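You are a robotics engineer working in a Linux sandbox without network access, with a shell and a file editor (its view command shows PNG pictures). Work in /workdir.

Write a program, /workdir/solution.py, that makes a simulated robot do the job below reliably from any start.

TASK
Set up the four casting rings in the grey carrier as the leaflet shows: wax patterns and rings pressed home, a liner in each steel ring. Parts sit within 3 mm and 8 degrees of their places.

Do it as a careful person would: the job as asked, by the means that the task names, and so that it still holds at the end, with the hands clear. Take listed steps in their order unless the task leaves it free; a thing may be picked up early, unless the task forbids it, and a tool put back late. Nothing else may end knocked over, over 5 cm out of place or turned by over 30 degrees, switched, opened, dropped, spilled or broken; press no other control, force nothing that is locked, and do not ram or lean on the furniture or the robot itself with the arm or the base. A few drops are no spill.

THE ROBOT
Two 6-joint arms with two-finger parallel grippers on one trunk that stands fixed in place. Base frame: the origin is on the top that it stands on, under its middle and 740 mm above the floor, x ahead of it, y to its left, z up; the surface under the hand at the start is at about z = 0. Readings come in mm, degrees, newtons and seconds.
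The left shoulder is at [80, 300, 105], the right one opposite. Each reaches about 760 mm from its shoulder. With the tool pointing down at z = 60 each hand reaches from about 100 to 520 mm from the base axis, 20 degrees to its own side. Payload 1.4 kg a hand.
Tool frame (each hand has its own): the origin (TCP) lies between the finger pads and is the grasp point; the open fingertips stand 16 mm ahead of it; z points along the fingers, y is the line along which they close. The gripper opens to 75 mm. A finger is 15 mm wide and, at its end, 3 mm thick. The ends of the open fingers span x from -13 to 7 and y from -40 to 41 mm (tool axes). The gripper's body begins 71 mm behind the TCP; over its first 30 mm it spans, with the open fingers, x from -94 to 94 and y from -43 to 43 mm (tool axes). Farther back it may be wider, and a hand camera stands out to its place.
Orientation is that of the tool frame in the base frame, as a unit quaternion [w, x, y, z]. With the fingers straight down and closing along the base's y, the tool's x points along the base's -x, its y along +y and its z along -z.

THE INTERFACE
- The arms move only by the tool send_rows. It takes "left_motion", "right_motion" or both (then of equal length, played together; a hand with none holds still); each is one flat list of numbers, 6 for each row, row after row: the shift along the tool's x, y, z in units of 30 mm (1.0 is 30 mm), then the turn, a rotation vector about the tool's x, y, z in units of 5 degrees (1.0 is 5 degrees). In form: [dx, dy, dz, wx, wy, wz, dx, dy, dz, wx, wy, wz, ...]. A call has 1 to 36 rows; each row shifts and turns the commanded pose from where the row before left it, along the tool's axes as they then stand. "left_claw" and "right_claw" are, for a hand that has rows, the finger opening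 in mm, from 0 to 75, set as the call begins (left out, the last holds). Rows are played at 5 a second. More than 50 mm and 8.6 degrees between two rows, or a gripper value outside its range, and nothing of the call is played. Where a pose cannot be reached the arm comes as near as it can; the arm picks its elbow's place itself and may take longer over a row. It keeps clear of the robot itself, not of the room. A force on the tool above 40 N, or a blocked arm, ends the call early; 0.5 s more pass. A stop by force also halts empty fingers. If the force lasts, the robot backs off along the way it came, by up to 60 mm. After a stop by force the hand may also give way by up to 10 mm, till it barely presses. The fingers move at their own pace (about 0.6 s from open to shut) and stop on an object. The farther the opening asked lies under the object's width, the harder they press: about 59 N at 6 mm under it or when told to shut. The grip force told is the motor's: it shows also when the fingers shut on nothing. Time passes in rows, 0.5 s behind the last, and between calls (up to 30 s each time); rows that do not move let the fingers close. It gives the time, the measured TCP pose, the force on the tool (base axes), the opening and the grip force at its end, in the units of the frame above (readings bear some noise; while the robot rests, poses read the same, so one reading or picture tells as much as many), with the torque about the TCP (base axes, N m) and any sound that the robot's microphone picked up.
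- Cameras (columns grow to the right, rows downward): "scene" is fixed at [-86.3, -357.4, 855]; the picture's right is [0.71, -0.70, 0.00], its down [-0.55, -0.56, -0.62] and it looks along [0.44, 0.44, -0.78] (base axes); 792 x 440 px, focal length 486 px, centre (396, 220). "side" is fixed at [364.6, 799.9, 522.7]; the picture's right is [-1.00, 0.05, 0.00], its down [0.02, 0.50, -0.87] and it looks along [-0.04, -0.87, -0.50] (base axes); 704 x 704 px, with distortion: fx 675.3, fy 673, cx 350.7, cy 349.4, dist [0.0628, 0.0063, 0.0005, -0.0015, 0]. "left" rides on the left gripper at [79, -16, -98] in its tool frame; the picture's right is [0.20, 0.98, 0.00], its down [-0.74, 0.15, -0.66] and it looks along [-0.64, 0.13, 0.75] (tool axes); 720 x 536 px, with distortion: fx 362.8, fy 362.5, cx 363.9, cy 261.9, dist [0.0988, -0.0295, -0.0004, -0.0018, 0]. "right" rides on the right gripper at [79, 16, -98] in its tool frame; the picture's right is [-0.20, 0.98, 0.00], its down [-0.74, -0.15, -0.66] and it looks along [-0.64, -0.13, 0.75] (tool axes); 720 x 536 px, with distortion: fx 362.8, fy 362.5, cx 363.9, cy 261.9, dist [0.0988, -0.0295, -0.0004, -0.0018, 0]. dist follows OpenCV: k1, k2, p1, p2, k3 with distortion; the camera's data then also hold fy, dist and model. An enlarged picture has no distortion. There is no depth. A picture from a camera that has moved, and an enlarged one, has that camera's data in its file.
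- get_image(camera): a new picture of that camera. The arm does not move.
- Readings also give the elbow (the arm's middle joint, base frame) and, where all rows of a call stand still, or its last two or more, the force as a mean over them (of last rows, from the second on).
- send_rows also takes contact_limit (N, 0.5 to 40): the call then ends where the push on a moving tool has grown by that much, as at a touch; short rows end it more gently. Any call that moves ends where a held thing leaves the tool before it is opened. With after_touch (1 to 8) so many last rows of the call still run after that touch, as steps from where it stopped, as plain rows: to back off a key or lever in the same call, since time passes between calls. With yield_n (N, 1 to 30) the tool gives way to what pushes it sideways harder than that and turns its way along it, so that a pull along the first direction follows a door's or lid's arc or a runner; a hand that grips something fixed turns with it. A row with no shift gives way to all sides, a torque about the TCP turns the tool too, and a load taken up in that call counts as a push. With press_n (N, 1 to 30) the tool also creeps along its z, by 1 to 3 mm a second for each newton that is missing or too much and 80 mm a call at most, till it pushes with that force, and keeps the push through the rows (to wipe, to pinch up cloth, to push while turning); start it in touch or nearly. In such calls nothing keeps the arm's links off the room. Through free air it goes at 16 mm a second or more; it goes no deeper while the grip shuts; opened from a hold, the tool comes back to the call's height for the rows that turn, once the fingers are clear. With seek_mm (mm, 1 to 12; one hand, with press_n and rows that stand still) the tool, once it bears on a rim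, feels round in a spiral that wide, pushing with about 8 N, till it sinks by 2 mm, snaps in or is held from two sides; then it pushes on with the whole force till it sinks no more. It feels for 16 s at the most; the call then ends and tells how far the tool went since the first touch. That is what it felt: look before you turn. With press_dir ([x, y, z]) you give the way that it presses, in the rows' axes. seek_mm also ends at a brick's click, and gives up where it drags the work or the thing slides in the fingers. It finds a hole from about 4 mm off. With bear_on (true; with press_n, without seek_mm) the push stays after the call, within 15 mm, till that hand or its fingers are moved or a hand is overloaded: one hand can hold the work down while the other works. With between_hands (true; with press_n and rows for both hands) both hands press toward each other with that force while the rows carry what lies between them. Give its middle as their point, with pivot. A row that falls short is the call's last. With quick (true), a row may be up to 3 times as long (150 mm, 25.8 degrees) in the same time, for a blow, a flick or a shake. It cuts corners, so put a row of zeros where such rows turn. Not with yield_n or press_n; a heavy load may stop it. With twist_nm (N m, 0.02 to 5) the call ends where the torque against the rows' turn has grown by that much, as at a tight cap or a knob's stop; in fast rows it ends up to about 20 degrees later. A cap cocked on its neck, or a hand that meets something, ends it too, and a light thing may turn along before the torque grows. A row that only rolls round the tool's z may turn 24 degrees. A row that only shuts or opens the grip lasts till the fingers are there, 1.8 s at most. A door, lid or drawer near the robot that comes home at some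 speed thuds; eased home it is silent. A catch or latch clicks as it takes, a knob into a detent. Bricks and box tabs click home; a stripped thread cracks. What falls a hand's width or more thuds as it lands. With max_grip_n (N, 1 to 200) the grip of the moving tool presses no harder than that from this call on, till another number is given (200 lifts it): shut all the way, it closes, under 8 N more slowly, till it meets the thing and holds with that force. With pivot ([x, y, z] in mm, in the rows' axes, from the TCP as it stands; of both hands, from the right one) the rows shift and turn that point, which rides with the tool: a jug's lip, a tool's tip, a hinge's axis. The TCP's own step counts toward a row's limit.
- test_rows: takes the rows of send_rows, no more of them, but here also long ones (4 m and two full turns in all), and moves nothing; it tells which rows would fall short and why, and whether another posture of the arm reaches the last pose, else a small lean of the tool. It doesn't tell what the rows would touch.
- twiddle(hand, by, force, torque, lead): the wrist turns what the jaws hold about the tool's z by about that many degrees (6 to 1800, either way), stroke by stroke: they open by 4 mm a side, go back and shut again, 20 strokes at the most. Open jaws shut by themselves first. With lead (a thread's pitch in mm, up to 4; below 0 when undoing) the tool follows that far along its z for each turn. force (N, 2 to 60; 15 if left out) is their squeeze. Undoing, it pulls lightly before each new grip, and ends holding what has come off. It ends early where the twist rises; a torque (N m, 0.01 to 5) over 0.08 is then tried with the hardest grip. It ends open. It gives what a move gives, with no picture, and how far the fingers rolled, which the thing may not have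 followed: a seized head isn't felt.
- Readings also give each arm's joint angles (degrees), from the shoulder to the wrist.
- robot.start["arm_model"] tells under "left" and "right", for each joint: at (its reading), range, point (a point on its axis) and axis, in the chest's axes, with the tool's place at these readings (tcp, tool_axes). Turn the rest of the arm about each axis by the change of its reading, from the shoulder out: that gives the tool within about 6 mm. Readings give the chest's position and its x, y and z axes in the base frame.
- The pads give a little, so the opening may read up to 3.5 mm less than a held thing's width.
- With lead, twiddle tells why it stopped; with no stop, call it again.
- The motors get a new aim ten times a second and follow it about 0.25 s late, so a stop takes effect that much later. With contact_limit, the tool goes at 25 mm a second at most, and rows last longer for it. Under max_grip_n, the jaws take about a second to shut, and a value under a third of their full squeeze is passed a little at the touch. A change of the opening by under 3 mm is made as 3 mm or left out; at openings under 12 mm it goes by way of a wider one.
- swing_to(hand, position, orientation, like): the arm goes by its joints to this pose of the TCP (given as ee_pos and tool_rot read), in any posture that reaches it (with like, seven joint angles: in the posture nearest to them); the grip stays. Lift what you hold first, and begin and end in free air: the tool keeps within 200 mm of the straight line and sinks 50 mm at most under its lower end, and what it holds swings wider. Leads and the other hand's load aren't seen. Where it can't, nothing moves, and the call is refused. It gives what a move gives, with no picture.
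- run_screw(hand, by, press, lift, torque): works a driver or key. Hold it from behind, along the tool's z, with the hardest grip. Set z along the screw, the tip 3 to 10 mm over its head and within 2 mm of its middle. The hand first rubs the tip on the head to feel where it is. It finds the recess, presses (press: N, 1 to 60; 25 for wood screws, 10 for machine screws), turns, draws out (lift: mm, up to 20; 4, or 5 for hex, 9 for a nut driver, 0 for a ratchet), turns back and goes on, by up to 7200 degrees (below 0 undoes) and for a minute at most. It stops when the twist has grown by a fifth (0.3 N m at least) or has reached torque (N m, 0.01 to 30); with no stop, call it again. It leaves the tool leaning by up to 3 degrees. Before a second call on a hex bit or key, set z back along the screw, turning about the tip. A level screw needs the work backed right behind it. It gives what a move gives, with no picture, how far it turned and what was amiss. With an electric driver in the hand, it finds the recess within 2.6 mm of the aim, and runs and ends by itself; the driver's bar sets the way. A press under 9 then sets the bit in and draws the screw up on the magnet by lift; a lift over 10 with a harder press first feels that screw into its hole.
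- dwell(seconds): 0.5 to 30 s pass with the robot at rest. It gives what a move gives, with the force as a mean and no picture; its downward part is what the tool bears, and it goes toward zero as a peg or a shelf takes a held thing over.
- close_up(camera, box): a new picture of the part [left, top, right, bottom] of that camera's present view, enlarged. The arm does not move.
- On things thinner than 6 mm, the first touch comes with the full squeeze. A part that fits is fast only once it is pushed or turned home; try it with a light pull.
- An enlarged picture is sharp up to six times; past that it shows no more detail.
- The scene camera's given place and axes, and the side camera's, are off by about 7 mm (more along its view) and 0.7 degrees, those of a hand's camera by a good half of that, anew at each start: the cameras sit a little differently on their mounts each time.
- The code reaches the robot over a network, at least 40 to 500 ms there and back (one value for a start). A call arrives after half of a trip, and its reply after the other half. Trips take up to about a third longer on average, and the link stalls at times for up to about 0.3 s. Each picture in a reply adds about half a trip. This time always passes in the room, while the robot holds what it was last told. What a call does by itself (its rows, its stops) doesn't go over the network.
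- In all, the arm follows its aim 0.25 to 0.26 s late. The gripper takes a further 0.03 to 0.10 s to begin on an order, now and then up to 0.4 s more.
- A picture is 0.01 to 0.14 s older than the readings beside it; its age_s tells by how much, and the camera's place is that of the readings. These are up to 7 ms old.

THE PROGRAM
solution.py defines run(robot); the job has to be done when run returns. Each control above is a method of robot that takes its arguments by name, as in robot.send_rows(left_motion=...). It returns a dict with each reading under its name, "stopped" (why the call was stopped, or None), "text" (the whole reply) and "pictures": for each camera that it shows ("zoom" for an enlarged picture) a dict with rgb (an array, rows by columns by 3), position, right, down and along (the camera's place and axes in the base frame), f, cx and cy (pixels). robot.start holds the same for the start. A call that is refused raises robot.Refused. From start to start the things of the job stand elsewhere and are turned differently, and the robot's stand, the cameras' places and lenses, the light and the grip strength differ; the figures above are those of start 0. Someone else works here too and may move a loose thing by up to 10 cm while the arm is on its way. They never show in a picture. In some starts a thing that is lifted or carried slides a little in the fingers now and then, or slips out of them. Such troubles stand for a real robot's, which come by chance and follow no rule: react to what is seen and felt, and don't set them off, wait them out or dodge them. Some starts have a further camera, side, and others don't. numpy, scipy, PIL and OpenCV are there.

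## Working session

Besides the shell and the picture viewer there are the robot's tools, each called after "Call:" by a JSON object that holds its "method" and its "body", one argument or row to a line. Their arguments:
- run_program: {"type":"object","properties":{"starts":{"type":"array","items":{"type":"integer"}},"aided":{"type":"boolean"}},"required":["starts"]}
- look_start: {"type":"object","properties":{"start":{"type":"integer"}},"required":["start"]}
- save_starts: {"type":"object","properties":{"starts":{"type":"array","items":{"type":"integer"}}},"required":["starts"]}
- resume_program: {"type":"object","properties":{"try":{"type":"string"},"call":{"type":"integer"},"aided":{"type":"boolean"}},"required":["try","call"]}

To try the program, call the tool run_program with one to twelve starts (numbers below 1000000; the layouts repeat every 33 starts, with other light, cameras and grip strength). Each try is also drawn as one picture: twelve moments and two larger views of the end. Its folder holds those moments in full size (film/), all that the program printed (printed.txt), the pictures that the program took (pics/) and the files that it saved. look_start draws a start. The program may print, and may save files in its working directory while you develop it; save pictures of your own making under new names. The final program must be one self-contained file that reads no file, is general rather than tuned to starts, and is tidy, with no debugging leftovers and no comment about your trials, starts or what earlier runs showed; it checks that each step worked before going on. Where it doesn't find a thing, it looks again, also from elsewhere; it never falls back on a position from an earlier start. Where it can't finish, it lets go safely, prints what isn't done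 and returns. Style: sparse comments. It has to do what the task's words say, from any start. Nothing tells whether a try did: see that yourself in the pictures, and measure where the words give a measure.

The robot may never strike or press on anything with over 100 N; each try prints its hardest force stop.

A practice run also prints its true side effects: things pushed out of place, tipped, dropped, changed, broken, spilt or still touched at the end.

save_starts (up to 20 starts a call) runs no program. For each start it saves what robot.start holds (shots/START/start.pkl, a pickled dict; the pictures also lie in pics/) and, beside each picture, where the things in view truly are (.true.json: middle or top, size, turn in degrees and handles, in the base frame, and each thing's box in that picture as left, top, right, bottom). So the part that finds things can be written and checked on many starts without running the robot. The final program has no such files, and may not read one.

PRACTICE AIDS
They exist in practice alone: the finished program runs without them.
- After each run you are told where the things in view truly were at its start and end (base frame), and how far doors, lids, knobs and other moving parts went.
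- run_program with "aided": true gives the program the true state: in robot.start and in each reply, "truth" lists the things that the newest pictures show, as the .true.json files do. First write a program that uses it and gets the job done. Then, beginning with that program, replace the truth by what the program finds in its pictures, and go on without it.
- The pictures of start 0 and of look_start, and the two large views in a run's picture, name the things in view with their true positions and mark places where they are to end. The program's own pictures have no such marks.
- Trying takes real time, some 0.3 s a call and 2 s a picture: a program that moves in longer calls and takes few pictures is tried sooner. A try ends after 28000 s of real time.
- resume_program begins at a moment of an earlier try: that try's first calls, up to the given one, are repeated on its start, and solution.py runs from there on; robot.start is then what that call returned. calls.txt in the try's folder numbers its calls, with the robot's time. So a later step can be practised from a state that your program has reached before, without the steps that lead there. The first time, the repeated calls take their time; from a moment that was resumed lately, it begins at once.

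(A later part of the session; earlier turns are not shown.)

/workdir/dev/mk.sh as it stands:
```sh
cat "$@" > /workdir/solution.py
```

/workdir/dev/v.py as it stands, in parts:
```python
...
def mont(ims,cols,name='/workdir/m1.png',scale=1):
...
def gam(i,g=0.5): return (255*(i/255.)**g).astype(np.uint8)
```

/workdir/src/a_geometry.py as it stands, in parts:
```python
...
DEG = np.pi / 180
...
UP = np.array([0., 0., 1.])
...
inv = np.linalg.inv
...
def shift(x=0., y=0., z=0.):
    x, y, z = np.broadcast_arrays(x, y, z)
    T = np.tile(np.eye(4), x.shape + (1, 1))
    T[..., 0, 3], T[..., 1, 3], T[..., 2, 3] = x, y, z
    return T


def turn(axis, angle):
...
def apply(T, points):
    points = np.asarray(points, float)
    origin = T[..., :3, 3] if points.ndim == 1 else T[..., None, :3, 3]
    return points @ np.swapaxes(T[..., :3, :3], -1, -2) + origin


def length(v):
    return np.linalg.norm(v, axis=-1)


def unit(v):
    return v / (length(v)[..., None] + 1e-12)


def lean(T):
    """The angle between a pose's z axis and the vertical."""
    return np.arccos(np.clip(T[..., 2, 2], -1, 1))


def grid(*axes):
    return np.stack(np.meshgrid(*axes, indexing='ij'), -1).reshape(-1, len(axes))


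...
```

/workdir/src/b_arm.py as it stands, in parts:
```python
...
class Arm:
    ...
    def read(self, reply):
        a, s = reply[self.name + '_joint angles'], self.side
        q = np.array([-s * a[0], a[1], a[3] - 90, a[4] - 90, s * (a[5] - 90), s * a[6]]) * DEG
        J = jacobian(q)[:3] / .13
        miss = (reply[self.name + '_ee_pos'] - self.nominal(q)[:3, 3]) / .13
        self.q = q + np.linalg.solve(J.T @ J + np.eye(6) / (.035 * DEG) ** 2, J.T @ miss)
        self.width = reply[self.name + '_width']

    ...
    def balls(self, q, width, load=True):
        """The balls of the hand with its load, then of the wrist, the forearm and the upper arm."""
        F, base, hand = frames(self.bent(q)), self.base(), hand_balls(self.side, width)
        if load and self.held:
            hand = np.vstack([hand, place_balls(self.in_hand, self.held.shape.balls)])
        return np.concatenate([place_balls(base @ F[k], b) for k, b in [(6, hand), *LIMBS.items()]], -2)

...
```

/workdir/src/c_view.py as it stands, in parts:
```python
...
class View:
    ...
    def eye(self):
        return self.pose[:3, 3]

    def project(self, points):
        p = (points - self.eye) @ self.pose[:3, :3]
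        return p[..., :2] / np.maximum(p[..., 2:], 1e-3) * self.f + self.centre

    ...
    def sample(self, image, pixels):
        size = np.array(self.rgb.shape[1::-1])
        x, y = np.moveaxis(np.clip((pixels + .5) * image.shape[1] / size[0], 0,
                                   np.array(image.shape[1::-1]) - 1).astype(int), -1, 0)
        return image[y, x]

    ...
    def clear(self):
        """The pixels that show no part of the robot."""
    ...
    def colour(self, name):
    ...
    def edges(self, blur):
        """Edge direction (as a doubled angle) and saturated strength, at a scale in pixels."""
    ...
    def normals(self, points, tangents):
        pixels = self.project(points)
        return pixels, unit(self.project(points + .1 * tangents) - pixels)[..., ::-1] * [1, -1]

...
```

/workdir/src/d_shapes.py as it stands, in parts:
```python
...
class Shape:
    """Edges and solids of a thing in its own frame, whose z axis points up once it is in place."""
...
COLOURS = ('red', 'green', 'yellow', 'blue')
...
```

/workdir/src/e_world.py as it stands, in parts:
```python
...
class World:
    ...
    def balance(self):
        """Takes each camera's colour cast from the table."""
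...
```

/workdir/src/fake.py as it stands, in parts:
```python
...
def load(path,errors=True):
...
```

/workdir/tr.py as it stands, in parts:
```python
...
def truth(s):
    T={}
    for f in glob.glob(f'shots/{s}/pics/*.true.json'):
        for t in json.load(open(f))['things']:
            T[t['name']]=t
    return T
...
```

```bash
cd /workdir/src; cat e_world.py; cat fake.py x_rec.py x1.py mk.sh; cat ../tr.py
```

```text
# ---------------------------------------------------------------- the room and the ways through it

MAST = np.array([(0, 0, 15, 58)] + [(-.28 * z, 0, z, 42) for z in range(60, 700, 35)], float)
ARM_FOOT = np.array([(60, 300, z, 52) for z in (20, 65)], float)
TIPS = 24


class World:
    def __init__(self, robot):
        self.robot = robot
        self.arms = [Arm(robot, name) for name in ('left', 'right')]
        self.parts, self.leaflets, self.clutter = [], [], None
        self.views = []

    def other(self, arm):
        return self.arms[arm is self.arms[0]]

    def robot_balls(self, arm):
        """All of the robot that does not belong to this arm's moving links."""
        other = self.other(arm)
        return np.vstack([MAST, ARM_FOOT, ARM_FOOT * [1, -1, 1, 1], other.balls(other.q, other.width)[40:]])

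    def look(self, arm, point=None, half=None):
        view = View(arm, np.vstack([self.robot_balls(arm), arm.balls(arm.q, arm.width)[-14:]]), point, half)
        self.views.append(view)
        return view

    def room(self, arm, q, width, ignore=(), load=True, alone=False):
        """The least distance between an arm and everything else."""
        balls = arm.balls(q, width, load)
        p, r = balls[..., :3], balls[..., 3]
        x, y, z = np.moveaxis(p, -1, 0)
        gap = z + 8. + 10 * (np.arange(z.shape[-1]) < TIPS)
        if self.clutter is None:
            gap = np.minimum.reduce([(455 + .5 * z - x) * .89, z - np.clip(60 - .5 * (y + 100), 60, 100), 720 - abs(y)])
        else:
            gap = np.minimum.reduce([gap, self.clutter.distance(p), *(leaf.distance(p) for leaf in self.leaflets),
                                     *(part.distance(p) for part in self.parts if part.on_table(ignore, self.arms))])
        gap = np.minimum(gap, segment_distance(p, (0, 0, 0), (-200, 0, 700)) - 45)
        gap = np.minimum(gap, np.maximum(np.hypot(x, y) - 60, z - 60))
        gap = (gap - r)[..., :-3].min(-1)
        F = [arm.base() @ f for f in frames(arm.bent(q))[1:3]]
        shoulder, elbow = F[0][..., None, :3, 3], F[1][..., None, :3, 3]
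        own = np.minimum(segment_distance(p, shoulder, elbow), segment_distance(p, shoulder * [1, 1, 0], shoulder))
        gap = np.minimum(gap, (own - r - 50)[..., :-10].min(-1))
        other = self.other(arm)
        theirs = ARM_FOOT * [1, other.side, 1, 1]
        if not alone:
            theirs = np.vstack([theirs, other.balls(other.q, other.width)[::-1][np.r_[:38, 38:90:5]]])
        mine = balls[..., np.r_[0:52:5, 52:balls.shape[-2]], None, :]
        return np.minimum(gap, (length(mine[..., :3] - theirs[:, :3]) - mine[..., 3] - theirs[:, 3] - 15).min((-1, -2)))

    def route(self, arm, goal, width):
        """Joint waypoints to a goal, with a margin that may shrink only near either end."""
        start = arm.q
        ends = np.array([start, goal])
        levers = np.array([500, 500, 400, 280, 220, 150.])
        room_at_ends = self.room(arm, ends, width)

        def passable(a, b):
            q = np.linspace(a, b, int(length((b - a) * levers) / 25) + 3)
            away = length((q[:, None] - ends) * levers)
            need = np.minimum(18, (room_at_ends - 2 + .1 * away).min(-1))
            return (self.room(arm, q, width) > need).all()

        if passable(start, goal):
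            return [goal]
        trees = [[start]], [[goal]]
        for k in range(400):
            t = (k % 2, rng.uniform())[k > 11]
            T = arm.tool_at(start + t * (goal - start))
            q = arm.joints_for(shift(z=rng.uniform(20, 100)) @ T) if k < 12 else \
                start + t * (goal - start) + rng.normal([0, -8, -12, 0, 0, 0], 6 + k / 20) * DEG * [1, 1, 1, 1.5, 1.5, 2]
            q = np.clip(q, arm.low + 3 * DEG, arm.high - 3 * DEG)
            if not self.room(arm, q, width) > 18:
                continue
            found = []
            for tree in trees:
                near = sorted(tree, key=lambda path: length((path[-1] - q) * levers))[:2]
                path = next((path for path in [tree[0]] + near if passable(path[-1], q)), None)
                if path:
                    tree.append(path + [q])
                    found.append(path)
            if len(found) == 2:
                return found[0][1:] + [q] + found[1][::-1]
        raise Setback('no free way')

    def travel(self, arm, goal, width=None):
        arm.follow(self.route(arm, goal, arm.width if width is None else max(width, arm.width)), width=width, hold=2)

    def park(self, arm):
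        goal = np.array([55 * arm.side, -25, 5, -12, 0, 0]) * DEG
        if abs(arm.q - goal).max() > 4 * DEG:
            self.travel(arm, goal)

    def sees(self, arm, q, points, width=0.):
        """Which points the camera would see from these joint angles."""
        camera = arm.tool_at(q) @ arm.lens_pose()
        p = apply(inv(camera), points)
        inside = (abs(p[:, 0]) < .85 * p[:, 2]) & (p[:, 1] > -.62 * p[:, 2]) & (p[:, 1] < .25 * p[:, 2])
        own = arm.balls(q, width)
        balls = np.vstack([np.delete(own, np.s_[69:76], 0), self.robot_balls(arm)])
        inside[inside] = ~blocked(camera[:3, 3], points[inside], balls + [0, 0, 0, 2])
        return inside, camera[:3, 3]

    def survey_poses(self, arm, count):
        """Joint angles from which the camera covers this arm's half of the table."""
        points = grid(np.arange(0, 601, 30), np.arange(-90, 750 if arm.side > 0 else 420, 30) * arm.side, [10.])
        q = rng.uniform([-100, -60, -50, -50, -40, -112], [100, 50, 45, -5, 40, 112], (2500, 6)) * DEG
        T = arm.tool_at(q)
        q = q[(T[:, 2, 3] > 110) & (T[:, 2, 3] < 300) & ((T @ arm.mount)[:, 2, 2] < -.45)]
        q = q[self.room(arm, q, 0) > 30]
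        worth = []
        for pose in q:
            seen, eye = self.sees(arm, pose, points)
            reach = length(points - eye)
            worth.append(seen * np.clip((520 - reach) / 150, 0, 1) * np.clip((eye[2] / reach - .5) / .2, 0, 1))
        worth, wanted, chosen = np.array(worth), np.ones(len(points)), []
        for _ in range(count):
            best = (worth @ wanted).argmax()
            wanted *= 1 - .65 * worth[best]
            worth[abs(q - q[best]).max(-1) < 15 * DEG] = 0
            chosen.append(q[best])
        return chosen

    def tour(self, arm, poses):
        """Takes a whole picture at each of the poses."""
        poses, views = list(poses), []
        while poses:
            q = poses.pop(int(length((np.array(poses) - arm.q) * [2, 1, 1, 1, 1, 1]).argmin()))
            try:
                self.travel(arm, q, 0)
                views.append(self.look(arm))
            except Setback:
                continue
        return views

    def target_poses(self, arm, point, count, taken):
        """Joint angles that differ as much as may be and all see a point."""
        corners, q = point + grid([-60, 0, 60], [-60, 0, 60], [0]), np.zeros((0, 6))
        for far in (300, 300, 400, 520, 700):
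            more = look_poses(arm, point, (.65 * far, far), 4000)
            more = more[arm.tool_at(more)[:, 2, 3] < 280][:500]
            q = np.vstack([q] + [pose for pose in more[self.room(arm, more, 0) > 28]
                                 for seen, eye in [self.sees(arm, pose, corners)]
                                 if seen.all() and eye[2] > .3 * length(eye - point)])
            if len(q) > 4 * count:
                break
        chosen = []
        for _ in range(min(count, len(q))):
            others = np.array(taken + chosen or [arm.q])
            chosen.append(q[length((q[:, None] - others) * [2, 1.5, 1.5, 1, 1, .6]).min(-1).argmax()])
        return chosen

    def balance(self):
        """Takes each camera's colour cast from the table."""
        points = grid(np.arange(120, 430, 10), np.arange(-280, 300, 10), [0.])
        for arm in self.arms:
            samples = [view.sample(view.chroma(), pixels)[view.sample(view.clear(), pixels)]
                       for view in self.views if view.arm is arm for pixels in [view.project(points)]]
            if samples:
                arm.cast = (np.median(np.vstack(samples), 0) - TABLE_CHROMA).astype(np.float32)
        for view in self.views:
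            view.cache = {}

    def sight_carrier(self, views):
        return [(view, inv(view.pose) @ T) for view in views for T in [find_discs(view)] if T is not None]

    def get_bearings(self):
        """Looks over the whole table and calibrates both arms on the carrier. Gives the carrier's pose."""
        for arm in self.arms:
            arm.swing(np.r_[arm.q[0], 0, 0, -20 * DEG, 0, arm.q[5]])
        for arm in self.arms:
            self.park(arm)
        for _ in range(3):
            self.views = []
            for arm in self.arms:
                self.tour(arm, self.survey_poses(arm, 10 if arm.side > 0 else 7))
                self.park(arm)
            self.balance()
            sightings = self.sight_carrier(self.views)
            if not sightings:
                continue
            carrier, misses = calibrate(self.arms, sightings)
            for arm in self.arms:
                taken = []
                for count in (3, 8, 4, 4):
                    if sum(view.arm is arm for view, _ in sightings) < 11 or len(taken) < 8:
                        poses = self.target_poses(arm, carrier[:3, 3], count, taken)
                        sightings += self.sight_carrier(self.tour(arm, poses))
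                        carrier, misses = calibrate(self.arms, sightings)
                        taken += poses
                self.park(arm)
            if len(misses) > 9 and np.percentile(misses, 80) < 5:
                for view in self.views:
                    view.update()
                return carrier
        raise Setback('the carrier was not found')
import pickle,glob,sys
sys.path.insert(0,'/workdir/dev')
from v import mont,gam
for f in sorted(glob.glob('/workdir/src/[a-w]_*.py')): exec(compile(open(f).read(),f,'exec'))
np.set_printoptions(precision=2,suppress=True,linewidth=170)
class Fake:
    class Refused(Exception):pass
    def __init__(s,start): s.start=start
def load(path,errors=True):
    d=pickle.load(open(path,'rb'));w=World(Fake(d['start']))
    if errors:
        for a,e in zip(w.arms,d['errors']):a.errors=e
    for v in d['views']:
        o=View.__new__(View);o.__dict__.update(v);o.arm=w.arms[v['hand']=='right'];o.cache={};w.views.append(o)
    w.data=d;w.truth={t['name']:t for t in d['start'].get('truth',[])}
    return w


def dump(world, name='out.pkl', **extra):
    import pickle
    V = [dict(hand=v.arm.name, q=v.q, strain=v.strain, width=v.width, others=v.others, rgb=v.rgb, f=v.f, centre=v.centre, pose=v.pose) for v in world.views]
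    start = {k: v for k, v in world.robot.start.items() if k != 'pictures'}
    start['pictures'] = {h: world.robot.start['pictures'][h] for h in ('left', 'right')}
    pickle.dump(dict(views=V, start=start, errors=[a.errors for a in world.arms], **extra), open(name, 'wb'))


def run(robot):
    import time
    t0 = time.time()
    w = World(robot)
    carrier = w.get_bearings()
    n = len(w.views)
    T = {t['name']: np.array(t['centre']) for t in robot.start['truth']}
    off = np.r_[(carrier[:3, 3] - T['ring carrier'])[:2], 0]
    tags = []
    for arm in w.arms:
        for name, p in T.items():
            if (p[1] > -40) != (arm.side > 0) or 'post' in name or 'pin' in name or 'carrier' in name:
                continue
            p = p + off
            if 'wax' not in name and robot.start['truth'][0]['centre'][1] > 100:
                continue
            q = look_poses(arm, p, (150, 250), 6000)
            q = q[w.room(arm, q, 0) > 12]
            q = [a for a in q[:400] if w.sees(arm, a, p + grid([-25, 25], [-25, 25], [0]))[0].all()]
            if not q:
                continue
            q = np.array(q)
            d = unit((arm.tool_at(q) @ arm.lens_pose())[:, :3, 3] - p)
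            ks = [d[:, 2].argmax()]
            for _ in range(3 if 'wax' in name else 1):
                ks.append((d @ d[ks].T).max(1).argmin())
            for k in ks:
                try:
                    w.travel(arm, q[k])
                    w.look(arm, p, 24 if 'wax' in name else 45)
                    tags.append(name)
                except Setback as e:
                    print(e)
        w.park(arm)
    print(n, time.time() - t0)
    dump(w, n=n, tags=tags, carrier=carrier)
cd /workdir/src; cat [a-w]_*.py "$@" > /workdir/solution.py
import json,glob,sys
def truth(s):
    T={}
    for f in glob.glob(f'shots/{s}/pics/*.true.json'):
        for t in json.load(open(f))['things']:
            T[t['name']]=t
    return T
if __name__=='__main__':
    for s in range(33):
        T=truth(s)
        print('---',s,len(T))
        if s<6:
          for n in sorted(T):
            t=T[n]; print('  ',n.ljust(24),t['centre'],t['size'],t['yaw'],t['tilt'],{k:v for k,v in t.items() if k not in('name','centre','size','yaw','tilt','box')})
```

View /workdir/start0/pics/000_side.png

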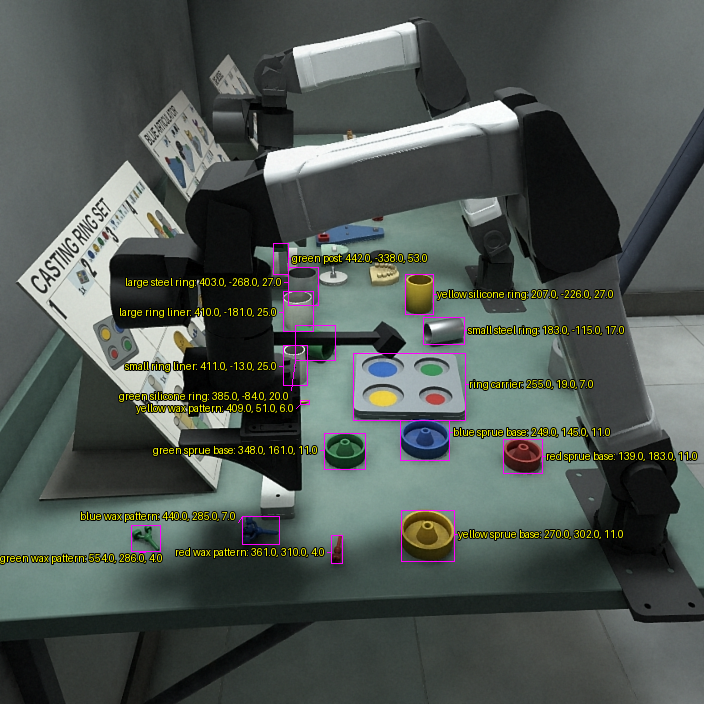

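```bash
cd /workdir; cat dev/v.py; python3 -c "
from tr import truth
for s in (0,10):
    T=truth(s)
    for n in sorted(T):
        t=T[n]; print('  ',n.ljust(24),t['centre'],t['size'],t['yaw'],t['tilt'],{k:v for k,v in t.items() if k not in('name','centre','size','yaw','tilt','box')})
"; ls runs/015_start10; ls dev
```

```text
import numpy as np,cv2
from PIL import Image
def mont(ims,cols,name='/workdir/m1.png',scale=1):
    ims=[np.asarray(i) for i in ims]
    if scale!=1: ims=[cv2.resize(i,None,fx=scale,fy=scale,interpolation=cv2.INTER_AREA) for i in ims]
    H=max(i.shape[0] for i in ims);W=max(i.shape[1] for i in ims)
    o=np.zeros((H*((len(ims)+cols-1)//cols),W*cols,3),np.uint8)
    for k,i in enumerate(ims):
        if i.ndim==2:i=np.dstack([i]*3)
        o[k//cols*H:k//cols*H+i.shape[0],k%cols*W:k%cols*W+i.shape[1]]=i[...,:3]
    Image.fromarray(o).save(name)
def gam(i,g=0.5): return (255*(i/255.)**g).astype(np.uint8)
   blue sprue base          [249.0, 145.0, 11.0] [59.0, 59.0, 22.0] -90.0 0 {'foot_top_z': [0.0, 22.0]}
   blue wax pattern         [440.0, 285.0, 7.0] [28.0, 26.0, 36.0] 82.0 72 {'foot_top_z': [-16.0, 30.0]}
   green post               [442.0, -338.0, 53.0] [14.0, 26.0, 94.0] -90.0 0 {'foot_top_z': [6.0, 100.0]}
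   green silicone ring      [385.0, -84.0, 20.0] [40.0, 40.0, 54.0] 52.0 90 {'foot_top_z': [0.0, 40.0]}
   green sprue base         [348.0, 161.0, 11.0] [49.0, 49.0, 22.0] -32.0 0 {'foot_top_z': [0.0, 22.0]}
   green wax pattern        [554.0, 286.0, 4.0] [20.0, 10.0, 36.0] 41.0 87 {'foot_top_z': [-3.0, 11.0]}
   large ring liner         [410.0, -181.0, 25.0] [45.0, 45.0, 50.0] -113.0 0 {'foot_top_z': [0.0, 50.0]}
   large steel ring         [403.0, -268.0, 27.0] [50.0, 50.0, 54.0] -160.0 0 {'foot_top_z': [0.0, 54.0]}
   red sprue base           [139.0, 183.0, 11.0] [43.0, 43.0, 22.0] 15.0 0 {'foot_top_z': [0.0, 22.0]}
   red wax pattern          [361.0, 310.0, 4.0] [9.0, 10.0, 36.0] -158.0 87 {'foot_top_z': [-2.0, 10.0]}
   ring carrier             [255.0, 19.0, 7.0] [150.0, 146.0, 14.0] -95.0 0 {'foot_top_z': [0.0, 14.0]}
   small ring liner         [411.0, -13.0, 25.0] [29.0, 29.0, 50.0] -34.0 0 {'foot_top_z': [0.0, 50.0]}
   small steel ring         [183.0, -115.0, 17.0] [34.0, 34.0, 54.0] -75.0 90 {'foot_top_z': [0.0, 34.0]}
   yellow silicone ring     [207.0, -226.0, 27.0] [45.0, 45.0, 54.0] -127.0 0 {'foot_top_z': [0.0, 54.0]}
   yellow sprue base        [270.0, 302.0, 11.0] [54.0, 54.0, 22.0] 79.0 0 {'foot_top_z': [0.0, 22.0]}
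   yellow wax pattern       [409.0, 51.0, 6.0] [21.0, 22.0, 36.0] -55.0 77 {'foot_top_z': [-12.0, 24.0]}
   blue sprue base          [164.0, 360.0, 11.0] [59.0, 59.0, 22.0] 4.0 0 {'foot_top_z': [0.0, 22.0]}
   blue wax pattern         [376.0, 253.0, 7.0] [28.0, 26.0, 36.0] 30.0 72 {'foot_top_z': [-16.0, 30.0]}
   green silicone ring      [154.0, 66.0, 20.0] [40.0, 40.0, 54.0] 109.0 90 {'foot_top_z': [0.0, 40.0]}
   green sprue base         [505.0, 510.0, 11.0] [49.0, 49.0, 22.0] 23.0 0 {'foot_top_z': [0.0, 22.0]}
   green wax pattern        [435.0, 538.0, 4.0] [20.0, 10.0, 36.0] -32.0 87 {'foot_top_z': [-3.0, 11.0]}
   incisal pin              [439.0, -237.0, 49.0] [14.0, 14.0, 86.0] -90.0 2 {'foot_top_z': [6.0, 92.0]}
   large ring liner         [406.0, -51.0, 25.0] [45.0, 45.0, 50.0] 123.0 0 {'foot_top_z': [0.0, 50.0]}
   large steel ring         [47.0, 119.0, 27.0] [50.0, 50.0, 54.0] 52.0 0 {'foot_top_z': [0.0, 54.0]}
   red sprue base           [347.0, 316.0, 11.0] [43.0, 43.0, 22.0] -62.0 0 {'foot_top_z': [0.0, 22.0]}
   red wax pattern          [387.0, 130.0, 4.0] [9.0, 10.0, 36.0] -119.0 87 {'foot_top_z': [-2.0, 10.0]}
   ring carrier             [270.0, 192.0, 7.0] [150.0, 146.0, 14.0] -94.0 0 {'foot_top_z': [0.0, 14.0]}
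   small ring liner         [264.0, 53.0, 25.0] [29.0, 29.0, 50.0] 68.0 0 {'foot_top_z': [0.0, 50.0]}
   small steel ring         [462.0, 171.0, 17.0] [34.0, 34.0, 54.0] -21.0 90 {'foot_top_z': [0.0, 34.0]}
   yellow silicone ring     [257.0, -33.0, 27.0] [45.0, 45.0, 54.0] -131.0 0 {'foot_top_z': [0.0, 54.0]}
   yellow sprue base        [292.0, 498.0, 11.0] [54.0, 54.0, 22.0] -2.0 0 {'foot_top_z': [0.0, 22.0]}
   yellow wax pattern       [228.0, 408.0, 6.0] [21.0, 22.0, 36.0] -177.0 77 {'foot_top_z': [-12.0, 24.0]}
calls.txt
film
film.png
out.pkl
pics
printed.txt
solution.py
body.py
c1.py
c2.py
c3.py
c4.py
c5.py
c6.py
cal.pkl
cal2.pkl
e.py
k0.py
kin.py
mk.sh
mot0.py
t1.py
t2.py
t3.py
t4.py
t5.py
v.py
```

```bash
cd /workdir; cat > /tmp/t.py <<'E'
exec(open('/workdir/src/fake.py').read())
w=load('runs/015_start10/out.pkl');w.balance()
n=w.data['n'];print(n,len(w.views),w.data['carrier'][:3,3])
mont([gam(v.rgb,.7) for v in w.views[:20]],4,scale=.5)
E
python3 /tmp/t.py
```

```text
50 66 [281.54 180.04   0.  ]
```

View /workdir/m1.png

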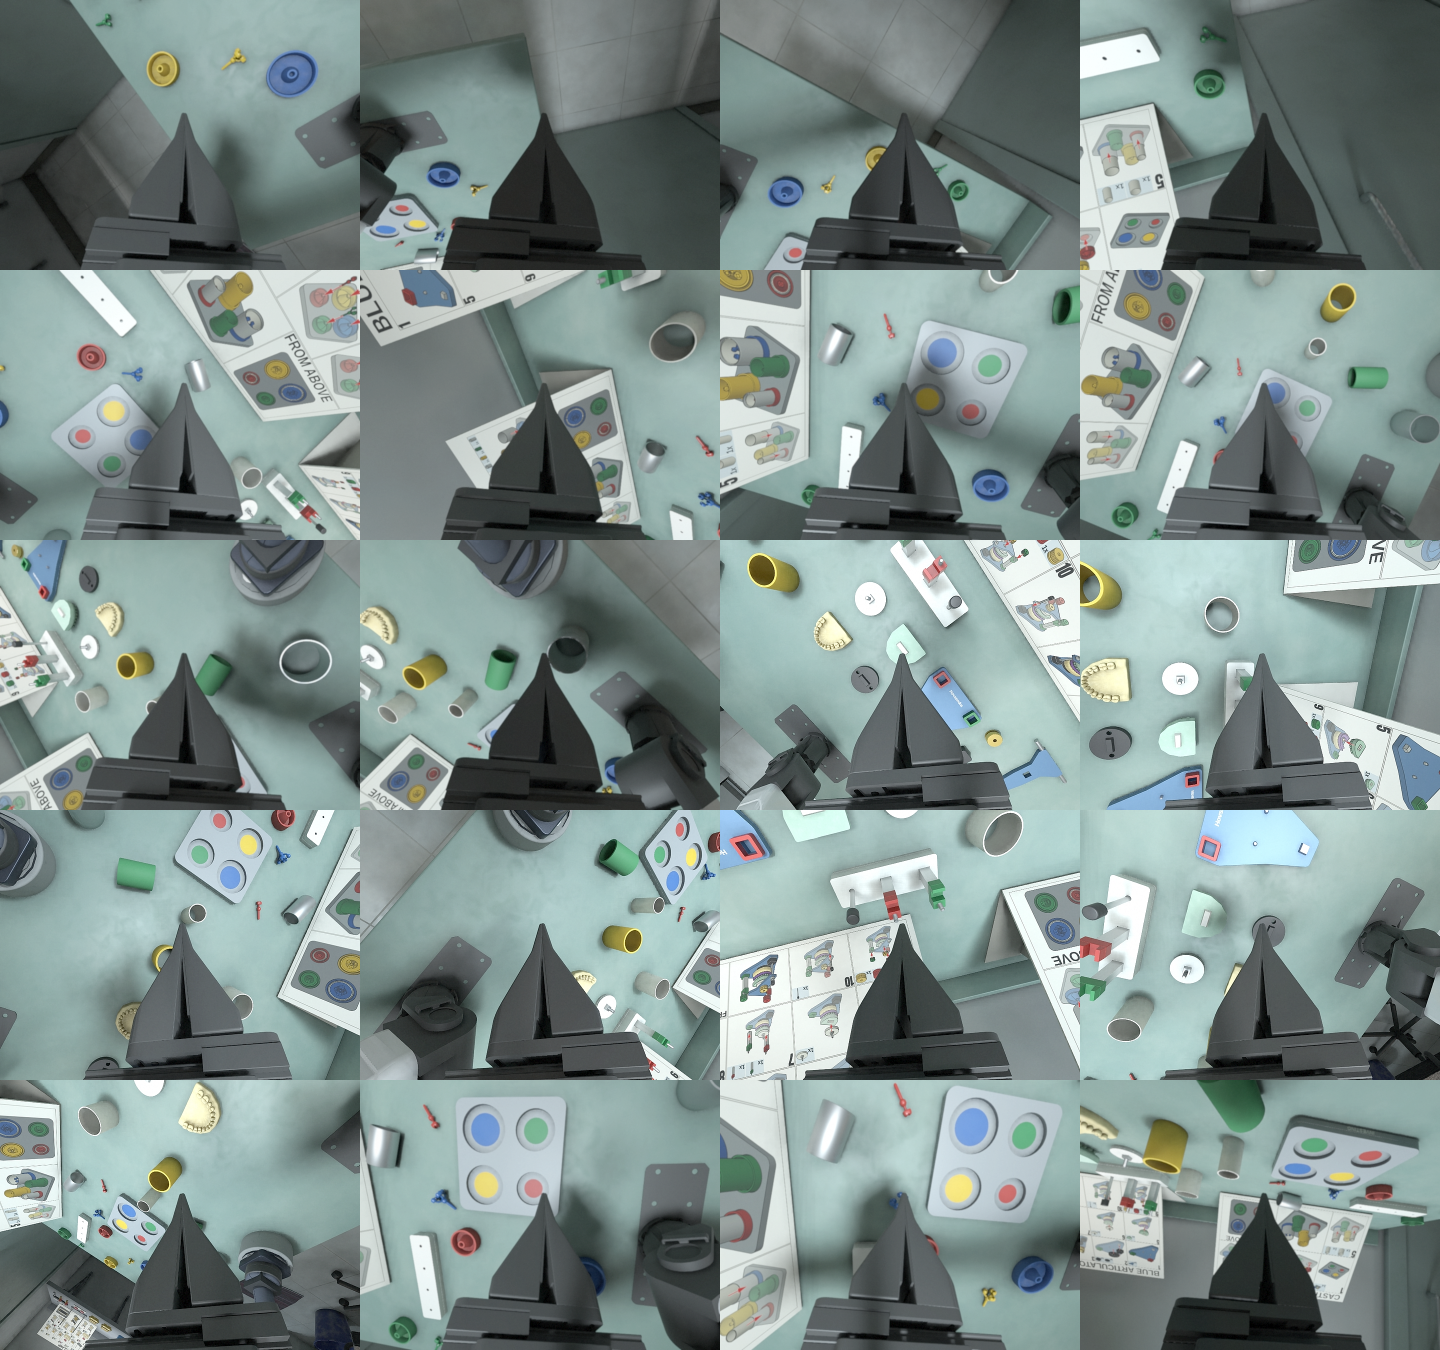

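```bash
cd /workdir; cat > /tmp/t.py <<'E'
exec(open('/workdir/src/fake.py').read())
import time
ims=[]
for s in (6,9,10,25):
    w=load(f'runs/015_start{s}/out.pkl');n=w.data['n'];w.views=w.views[:n];w.balance()
    xs,ys=np.arange(-60,700,4.),np.arange(-560,840,4.)
    P=grid(xs,ys,[0.]);free=np.zeros(len(P));seen=np.zeros(len(P))
    for v in w.views:
        px=v.project(P);ok=v.sample(v.clear(),px)&(length(P-v.eye)<600)
        t=cv2.erode(v.colour('table').astype(np.uint8),np.ones((5,5)))>0
        free+=ok&v.sample(t,px);seen+=ok
    f=free.reshape(len(xs),-1);se=seen.reshape(len(xs),-1)
    im=np.dstack([np.minimum(f,3)*85,255*f/np.maximum(se,1),np.minimum(se,3)*60]).astype(np.uint8)[::-1,::-1]
    ims.append(cv2.resize(im,None,fx=2,fy=2,interpolation=0))
mont(ims,2)
E
python3 /tmp/t.py
```

```text
(no output)
```

View /workdir/m1.png

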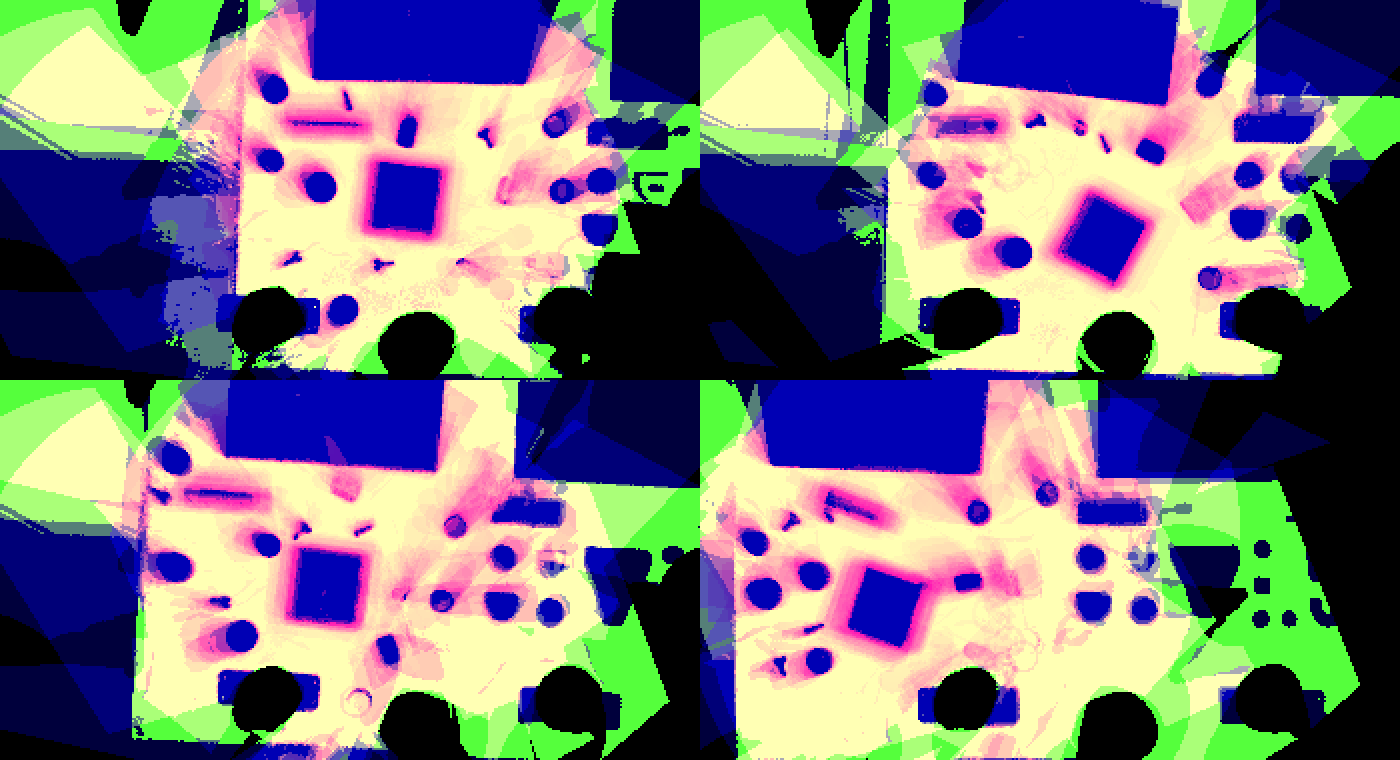

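```bash
cd /workdir/src; cat > d_things.py <<'E'


# ---------------------------------------------------------------- the things on the table

def tube(radius, wall, height):
    return Shape(circles=[(0, 0, z, r) for r in (radius, radius - wall) for z in (height, 0)],
                 walls=[(radius, 0, radius, height)], solids=[(radius - wall, radius, 0, height)])


def sprue_base(radius):
    return Shape(circles=[(0, 0, 17, radius), (0, 0, 22, 5.6), (0, 0, 0, radius), (0, 0, 17, radius - 2.5),
                          (0, 0, 22, 3.55)], walls=[(radius, 0, radius, 17), (11, 4.7, 5.6, 22)],
                 solids=[(radius - 2.5, radius, 0, 17), (0, radius, 0, 4.7), (0, 5.6, 0, 22), (0, 8, 0, 14)])


def wax_pattern(head):
    shape = Shape(circles=[(0, 0, .2, 1.2)], walls=[(2, 1.5, 2, 17)], spheres=[(21.2, 3.9)],
                  solids=[(0, 1.2, .2, 2), (0, 2, 1.5, 19), (0, 3.3, 19, 24), (0, head, 29, 36)])
    shape.balls = np.array([(0, 0, 2, 2), (0, 0, 10, 2), (0, 0, 21, 4), (0, 0, 31, .8 * head)])
    return shape


class Part:
    def __init__(self, kind, pocket, name, colour, shape, rests):
        """rests lists the poses in which the part can lie on the table, with its middle over the origin."""
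        self.kind, self.pocket, self.name, self.colour, self.shape = kind, pocket, name, colour, shape
        self.rests, self.pose, self.placed = rests, None, False
        self.middle = shape.height / 2 * UP

    @property
    def centre(self):
        return apply(self.pose, self.middle)

    def distance(self, points):
        p = apply(inv(self.pose), points.reshape(-1, 3)).reshape(points.shape)
        if self.kind == 'pattern':
            return (length(p[..., None, :] - self.shape.balls[:, :3]) - self.shape.balls[:, 3]).min(-1)
        height = 18 if self.kind == 'base' else self.shape.height
        return slab_distance(length(p[..., :2]) - self.shape.radius, abs(p[..., 2] - height / 2) - height / 2)


def slab_distance(*gaps):
    gaps = np.stack(gaps, -1)
    return length(np.maximum(gaps, 0)) + np.minimum(gaps.max(-1), 0)


def parts_list():
    """The parts in the order of the leaflet's steps."""
    def lying(height, tilt, middle):
        return shift(z=height) @ turn(Y, tilt * DEG) @ shift(z=-middle)

    parts = [Part('base', c, c + ' sprue base', c, sprue_base(r), [np.eye(4)])
             for c, r in zip(COLOURS, (21.5, 24.5, 27, 29.5))]
    parts += [Part('pattern', c, c + ' wax pattern', c, wax_pattern(head),
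                   [lying(1.7 + 18 * np.cos(tilt * DEG), tilt, 18)])
              for c, head, tilt in zip(COLOURS, (5, 10, 12, 13), (87, 87, 77, 72))]
    for kind, pocket, name, colour, radius, wall, height in [
            ('ring', 'red', 'small steel ring', 'grey', 17, 1.5, 54),
            ('ring', 'green', 'green silicone ring', 'green', 20, 2.9, 54),
            ('ring', 'yellow', 'yellow silicone ring', 'yellow', 22.5, 2.9, 54),
            ('ring', 'blue', 'large steel ring', 'grey', 25, 1.5, 54),
            ('liner', 'red', 'small ring liner', 'grey', 14.7, 1.5, 50),
            ('liner', 'blue', 'large ring liner', 'grey', 22.7, 1.5, 50)]:
        parts.append(Part(kind, pocket, name, colour, tube(radius, wall, height),
                          [np.eye(4), lying(radius, 90, height / 2)]))
    return parts


def mean_over_views(views, points, judge):
    """The mean of judge(view, selection) over the views that show each point."""
    total, count = np.zeros(len(points)), np.zeros(len(points))
    for view in views:
        weight = view.sample(view.clear(), view.project(points)) * np.clip(2.4 - length(points - view.eye) / 250, 0, 1)
        if weight.any():
            total[weight > 0] += weight[weight > 0] * judge(view, weight > 0)
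            count += weight
    return total / (count + .2)


def colour_score(views, colour, points):
    return mean_over_views(views, points, lambda view, k: view.sample(view.colour(colour), view.project(points[k])))


def likeness(views, part, T, slack):
    """How well the pictures agree with a part at each of many poses that may be slack mm off."""
    def rims(view, k):
        angle = np.arange(14)[:, None] * 2 * np.pi / 14
        out, along = np.c_[np.cos(angle), np.sin(angle), 0 * angle], np.c_[-np.sin(angle), np.cos(angle), 0 * angle]
        points = np.vstack([r * out + z * UP for _, _, z, r in part.shape.circles[:2]])
        pixels, n = view.normals(apply(T[k], points), np.vstack([along, along]) @ np.swapaxes(T[k, :3, :3], 1, 2))
        field = view.sample(view.edges(slack * view.f / np.median(length(T[k, :3, 3] - view.eye))), pixels)
        agreement = field[..., 0] * (n[..., 0] ** 2 - n[..., 1] ** 2) + field[..., 1] * 2 * n[..., 0] * n[..., 1]
        return (agreement * view.sample(view.clear(), pixels)) @ np.repeat([1.4, .6], 14) / 28

    def stem(view, k):
        z, aside, worth = np.array([(2, 0, 2), (6, 0, 1), (10, 0, 1), (14, 0, 1), (18, 0, 1), (21, 2, 1), (21, -2, 1),
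                                    (26, 0, 1), (-3.5, 0, -2)]
                                   + [(z, aside, -.7) for z in (1, 7, 13) for aside in (-4.5, 4.5)]).T
        across = unit(np.cross(T[k, :3, 2], T[k, :3, 3] - view.eye))
        points = apply(T[k], z[:, None] * UP) + aside[:, None] * across[:, None]
        return view.sample(view.colour(part.colour), view.project(points)) @ worth / 9

    return mean_over_views(views, apply(T, part.middle / 2), stem if part.kind == 'pattern' else rims)


def candidates(views, part, places, count):
    """The likeliest resting poses of a part over some places on the table."""
    poses = []
    for rest in part.rests:
        upright = lean(rest) == 0
        probe = apply(rest, part.middle) + (UP * 8 if part.kind == 'base' else 0)
        kept = places if upright and part.colour == 'grey' else \
            places[colour_score(views, part.colour, places + probe) > .3]
        yaws = np.arange(0, 1 if upright else 360 if part.kind == 'pattern' else 180, 9) * DEG
        poses.append((shift(*kept.T)[:, None] @ turn(Z, yaws) @ rest).reshape(-1, 4, 4))
    poses = np.vstack(poses)
    scores, centres, best = likeness(views, part, poses, 2), apply(poses, part.middle), []
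    while len(best) < count and (scores > .12).any():
        k = scores.argmax()
        best.append((scores[k], poses[k]))
        scores[length(centres - centres[k]) < 12] = 0
    return best


class Leaflet:
    WIDTH, HEIGHT, LEAN = 420, 265, .53

    def __init__(self, pose):
        self.pose = pose

    def distance(self, points):
        x, y, z = np.moveaxis(apply(inv(self.pose), points.reshape(-1, 3)).reshape(points.shape), -1, 0)
        return slab_distance((self.LEAN * z - x) / np.hypot(1, self.LEAN), abs(y) - self.WIDTH / 2, z - self.HEIGHT) - 3


def emptiness(views, points):
    """For each point, how many pictures show bare table through it, and how many show it at all."""
    empty, seen = np.zeros((2, len(points)))
    for view in views:
        near = np.flatnonzero(abs(points - view.eye)[:, :2].max(-1) < 520)
        pixels = view.project(points[near])
        shown = view.sample(view.clear(), pixels)
        table = cv2.erode(view.colour('table').astype(np.uint8), np.ones((3, 3))) > 0
        empty[near] += shown & view.sample(table, pixels)
        seen[near] += shown
    return empty, seen


def find_leaflets(views):
    xs, ys = np.arange(350, 750, 2.), np.arange(-950, 1050, 2.)
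    empty, seen = emptiness(views, grid(xs, ys, [0.]))
    covered = (np.clip(1 - 6 * empty / (seen + .1), -1, 1) * (seen > 0)).reshape(len(xs), -1)
    half = Leaflet.WIDTH / 2
    inside = np.vstack([grid([3, 30], np.linspace(3 - half, half - 3, 12), [0]),
                        grid([10, 20, 40], [3 - half, half - 3], [0])])
    outside = np.vstack([grid([-3, -8], np.linspace(-half, half, 12), [0]),
                         grid([10, 20, 40], [-3 - half, half + 3], [0])])
    x, y, yaw = grid(np.arange(420, 620, 3), np.arange(-700, 750, 4), np.arange(-15, 16) * DEG).T
    T, scores = shift(x, y) @ turn(Z, yaw), 0
    for point, sign in [(p, 1) for p in inside] + [(p, -1) for p in outside]:
        p = apply(T, point)
        scores = scores + sign * ndimage.map_coordinates(covered, [(p[:, 0] - xs[0]) / 2, (p[:, 1] - ys[0]) / 2], order=0)
    leaflets = []
    while scores.max() > 15:
        k = scores.argmax()
        leaflets.append(Leaflet(T[k]))
        print(x[k], y[k], yaw[k] / DEG, scores[k])
        scores[abs(y - y[k]) < Leaflet.WIDTH] = 0
    return leaflets


class Clutter:
    """Whatever else stands on the table: the space that no picture shows to be empty."""
    STEP, CORNER = 5., np.array([-60., -520., 2.])

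    def __init__(self, views, known):
        shape = (146, 270, 22)
        points = self.CORNER + self.STEP * grid(*map(np.arange, shape))
        empty, seen = (a.reshape(shape) for a in emptiness(views, points))
        solid, points = empty < np.clip(.25 * seen, .5, 3.5), points.reshape(*shape, 3)
        self.bare = ~solid[..., 0]
        ground = points[..., 0, :]
        enclosed = ndimage.binary_fill_holes(ndimage.binary_closing(self.bare, iterations=4, border_value=0))
        unexplained = enclosed | (ground[..., 1] < -100) & (ground[..., 0] > 130)
        for thing in known:
            unexplained &= np.minimum(*(thing.distance(ground + z * UP) for z in (4, 15))) > 8
        solid &= unexplained[..., None]
        solid[..., 3:] = np.logical_and.accumulate(solid[..., 3:], -1)
        solid = ndimage.binary_opening(solid, np.ones((2, 2, 1)))
        self.height = (solid * points[..., 2]).max(-1)
        self.field = ndimage.distance_transform_edt(np.arange(40) * self.STEP > self.height[..., None] - 1) * self.STEP

    def distance(self, points):
        cells = np.moveaxis((points - self.CORNER) / self.STEP, -1, 0)
        return ndimage.map_coordinates(self.field, cells, order=1, mode='nearest') - self.STEP / 2
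E
cd ..; cat > /tmp/t.py <<'E'
exec(open('/workdir/src/fake.py').read())
import time,sys
for s in map(int,sys.argv[1:]):
    w=load(f'runs/015_start{s}/out.pkl');n=w.data['n'];w.views=w.views[:n];w.balance()
    C=w.data['carrier'];tc=w.truth['ring carrier']
    dy=(np.arctan2(C[1,0],C[0,0])/DEG-tc['yaw']+180)%360-180
    G=C@inv(shift(*tc['centre'][:2])@turn(Z,tc['yaw']*DEG))
    print('start',s,dy)
    t0=time.time();L=find_leaflets(w.views);print('leaf',time.time()-t0)
    places=grid(np.arange(-30,640,3.),np.arange(-380,790,3.),[0.])
    places=places[(abs(apply(inv(C),places)[:,:2]).max(-1)>78)&np.all([l.distance(places)>0 for l in L],0)]
    for p in parts_list():
        t0=time.time();c=candidates(w.views,p,places,3)
        t=w.truth.get(p.name);tp=apply(G,t['centre']) if t else np.zeros(3)
        print(p.name.ljust(21),'%.1fs'%(time.time()-t0),' | '.join('%.2f d%.0f l%.0f'%(sc,length((apply(T,p.middle)-tp)[:2]),lean(T)/DEG) for sc,T in c))
E
python3 /tmp/t.py 6 9
```

```text
start 6 -2.1121368816667427
537.0 -4.0 -1.0 47.49752044654579
486.0 -592.0 -4.0 25.87096774193548
leaf 4.450474739074707
red sprue base        1.5s 0.68 d2 l0 | 0.23 d14 l0 | 0.22 d11 l0
green sprue base      1.6s 0.63 d1 l0 | 0.28 d13 l0 | 0.24 d12 l0
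yellow sprue base     1.5s 0.62 d3 l0 | 0.26 d490 l0 | 0.25 d11 l0
blue sprue base       1.3s 0.58 d3 l0 | 0.35 d15 l0 | 0.27 d15 l0
red wax pattern       0.4s 0.69 d181 l87 | 0.68 d2 l87 | 0.66 d196 l87
green wax pattern     1.0s 0.86 d1 l87 | 0.71 d329 l87 | 0.69 d330 l87
yellow wax pattern    0.6s 0.96 d2 l77 | 0.72 d435 l77 | 0.71 d423 l77
blue wax pattern      0.6s 0.91 d1 l72 | 0.68 d169 l72 | 0.68 d185 l72
small steel ring      15.4s 0.60 d118 l0 | 0.47 d682 l90 | 0.45 d661 l90
green silicone ring   1.8s 0.46 d2 l90 | 0.30 d12 l90 | 0.27 d392 l90
yellow silicone ring  1.3s 0.63 d3 l0 | 0.32 d15 l0 | 0.26 d10 l0
large steel ring      15.5s 0.50 d152 l0 | 0.45 d770 l90 | 0.43 d3 l0
small ring liner      13.6s 0.48 d2 l0 | 0.47 d635 l90 | 0.47 d650 l90
large ring liner      14.2s 0.52 d2 l0 | 0.52 d128 l0 | 0.42 d749 l90
start 9 -0.5281907679120366
513.0 112.0 -7.0 51.18092834776734
507.0 -484.0 -1.0 39.41745730550284
leaf 4.48488187789917
red sprue base        1.5s 0.67 d4 l0 | 0.43 d9 l0 | 0.25 d15 l0
green sprue base      1.7s 0.54 d4 l0 | 0.29 d9 l0 | 0.24 d17 l0
yellow sprue base     1.5s 0.65 d2 l0 | 0.35 d10 l0 | 0.32 d13 l0
blue sprue base       1.3s 0.60 d0 l0 | 0.37 d12 l0 | 0.27 d12 l0
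red wax pattern       0.4s 0.75 d4 l87 | 0.62 d367 l87 | 0.62 d363 l87
green wax pattern     1.1s 0.85 d4 l87 | 0.62 d217 l87 | 0.61 d241 l87
yellow wax pattern    0.7s 0.68 d497 l77 | 0.66 d484 l77 | 0.66 d529 l77
blue wax pattern      0.6s 0.73 d1 l72 | 0.70 d136 l72 | 0.67 d115 l72
small steel ring      11.6s 0.58 d254 l0 | 0.51 d679 l90 | 0.49 d571 l0
green silicone ring   1.9s 0.41 d3 l90 | 0.26 d420 l0 | 0.24 d14 l90
yellow silicone ring  1.4s 0.48 d4 l0 | 0.38 d16 l0 | 0.37 d14 l0
large steel ring      11.7s 0.47 d353 l90 | 0.47 d328 l90 | 0.46 d0 l0
small ring liner      9.9s 0.54 d3 l0 | 0.53 d412 l90 | 0.52 d412 l90
large ring liner      11.6s 0.52 d737 l90 | 0.52 d758 l90 | 0.51 d763 l90
```

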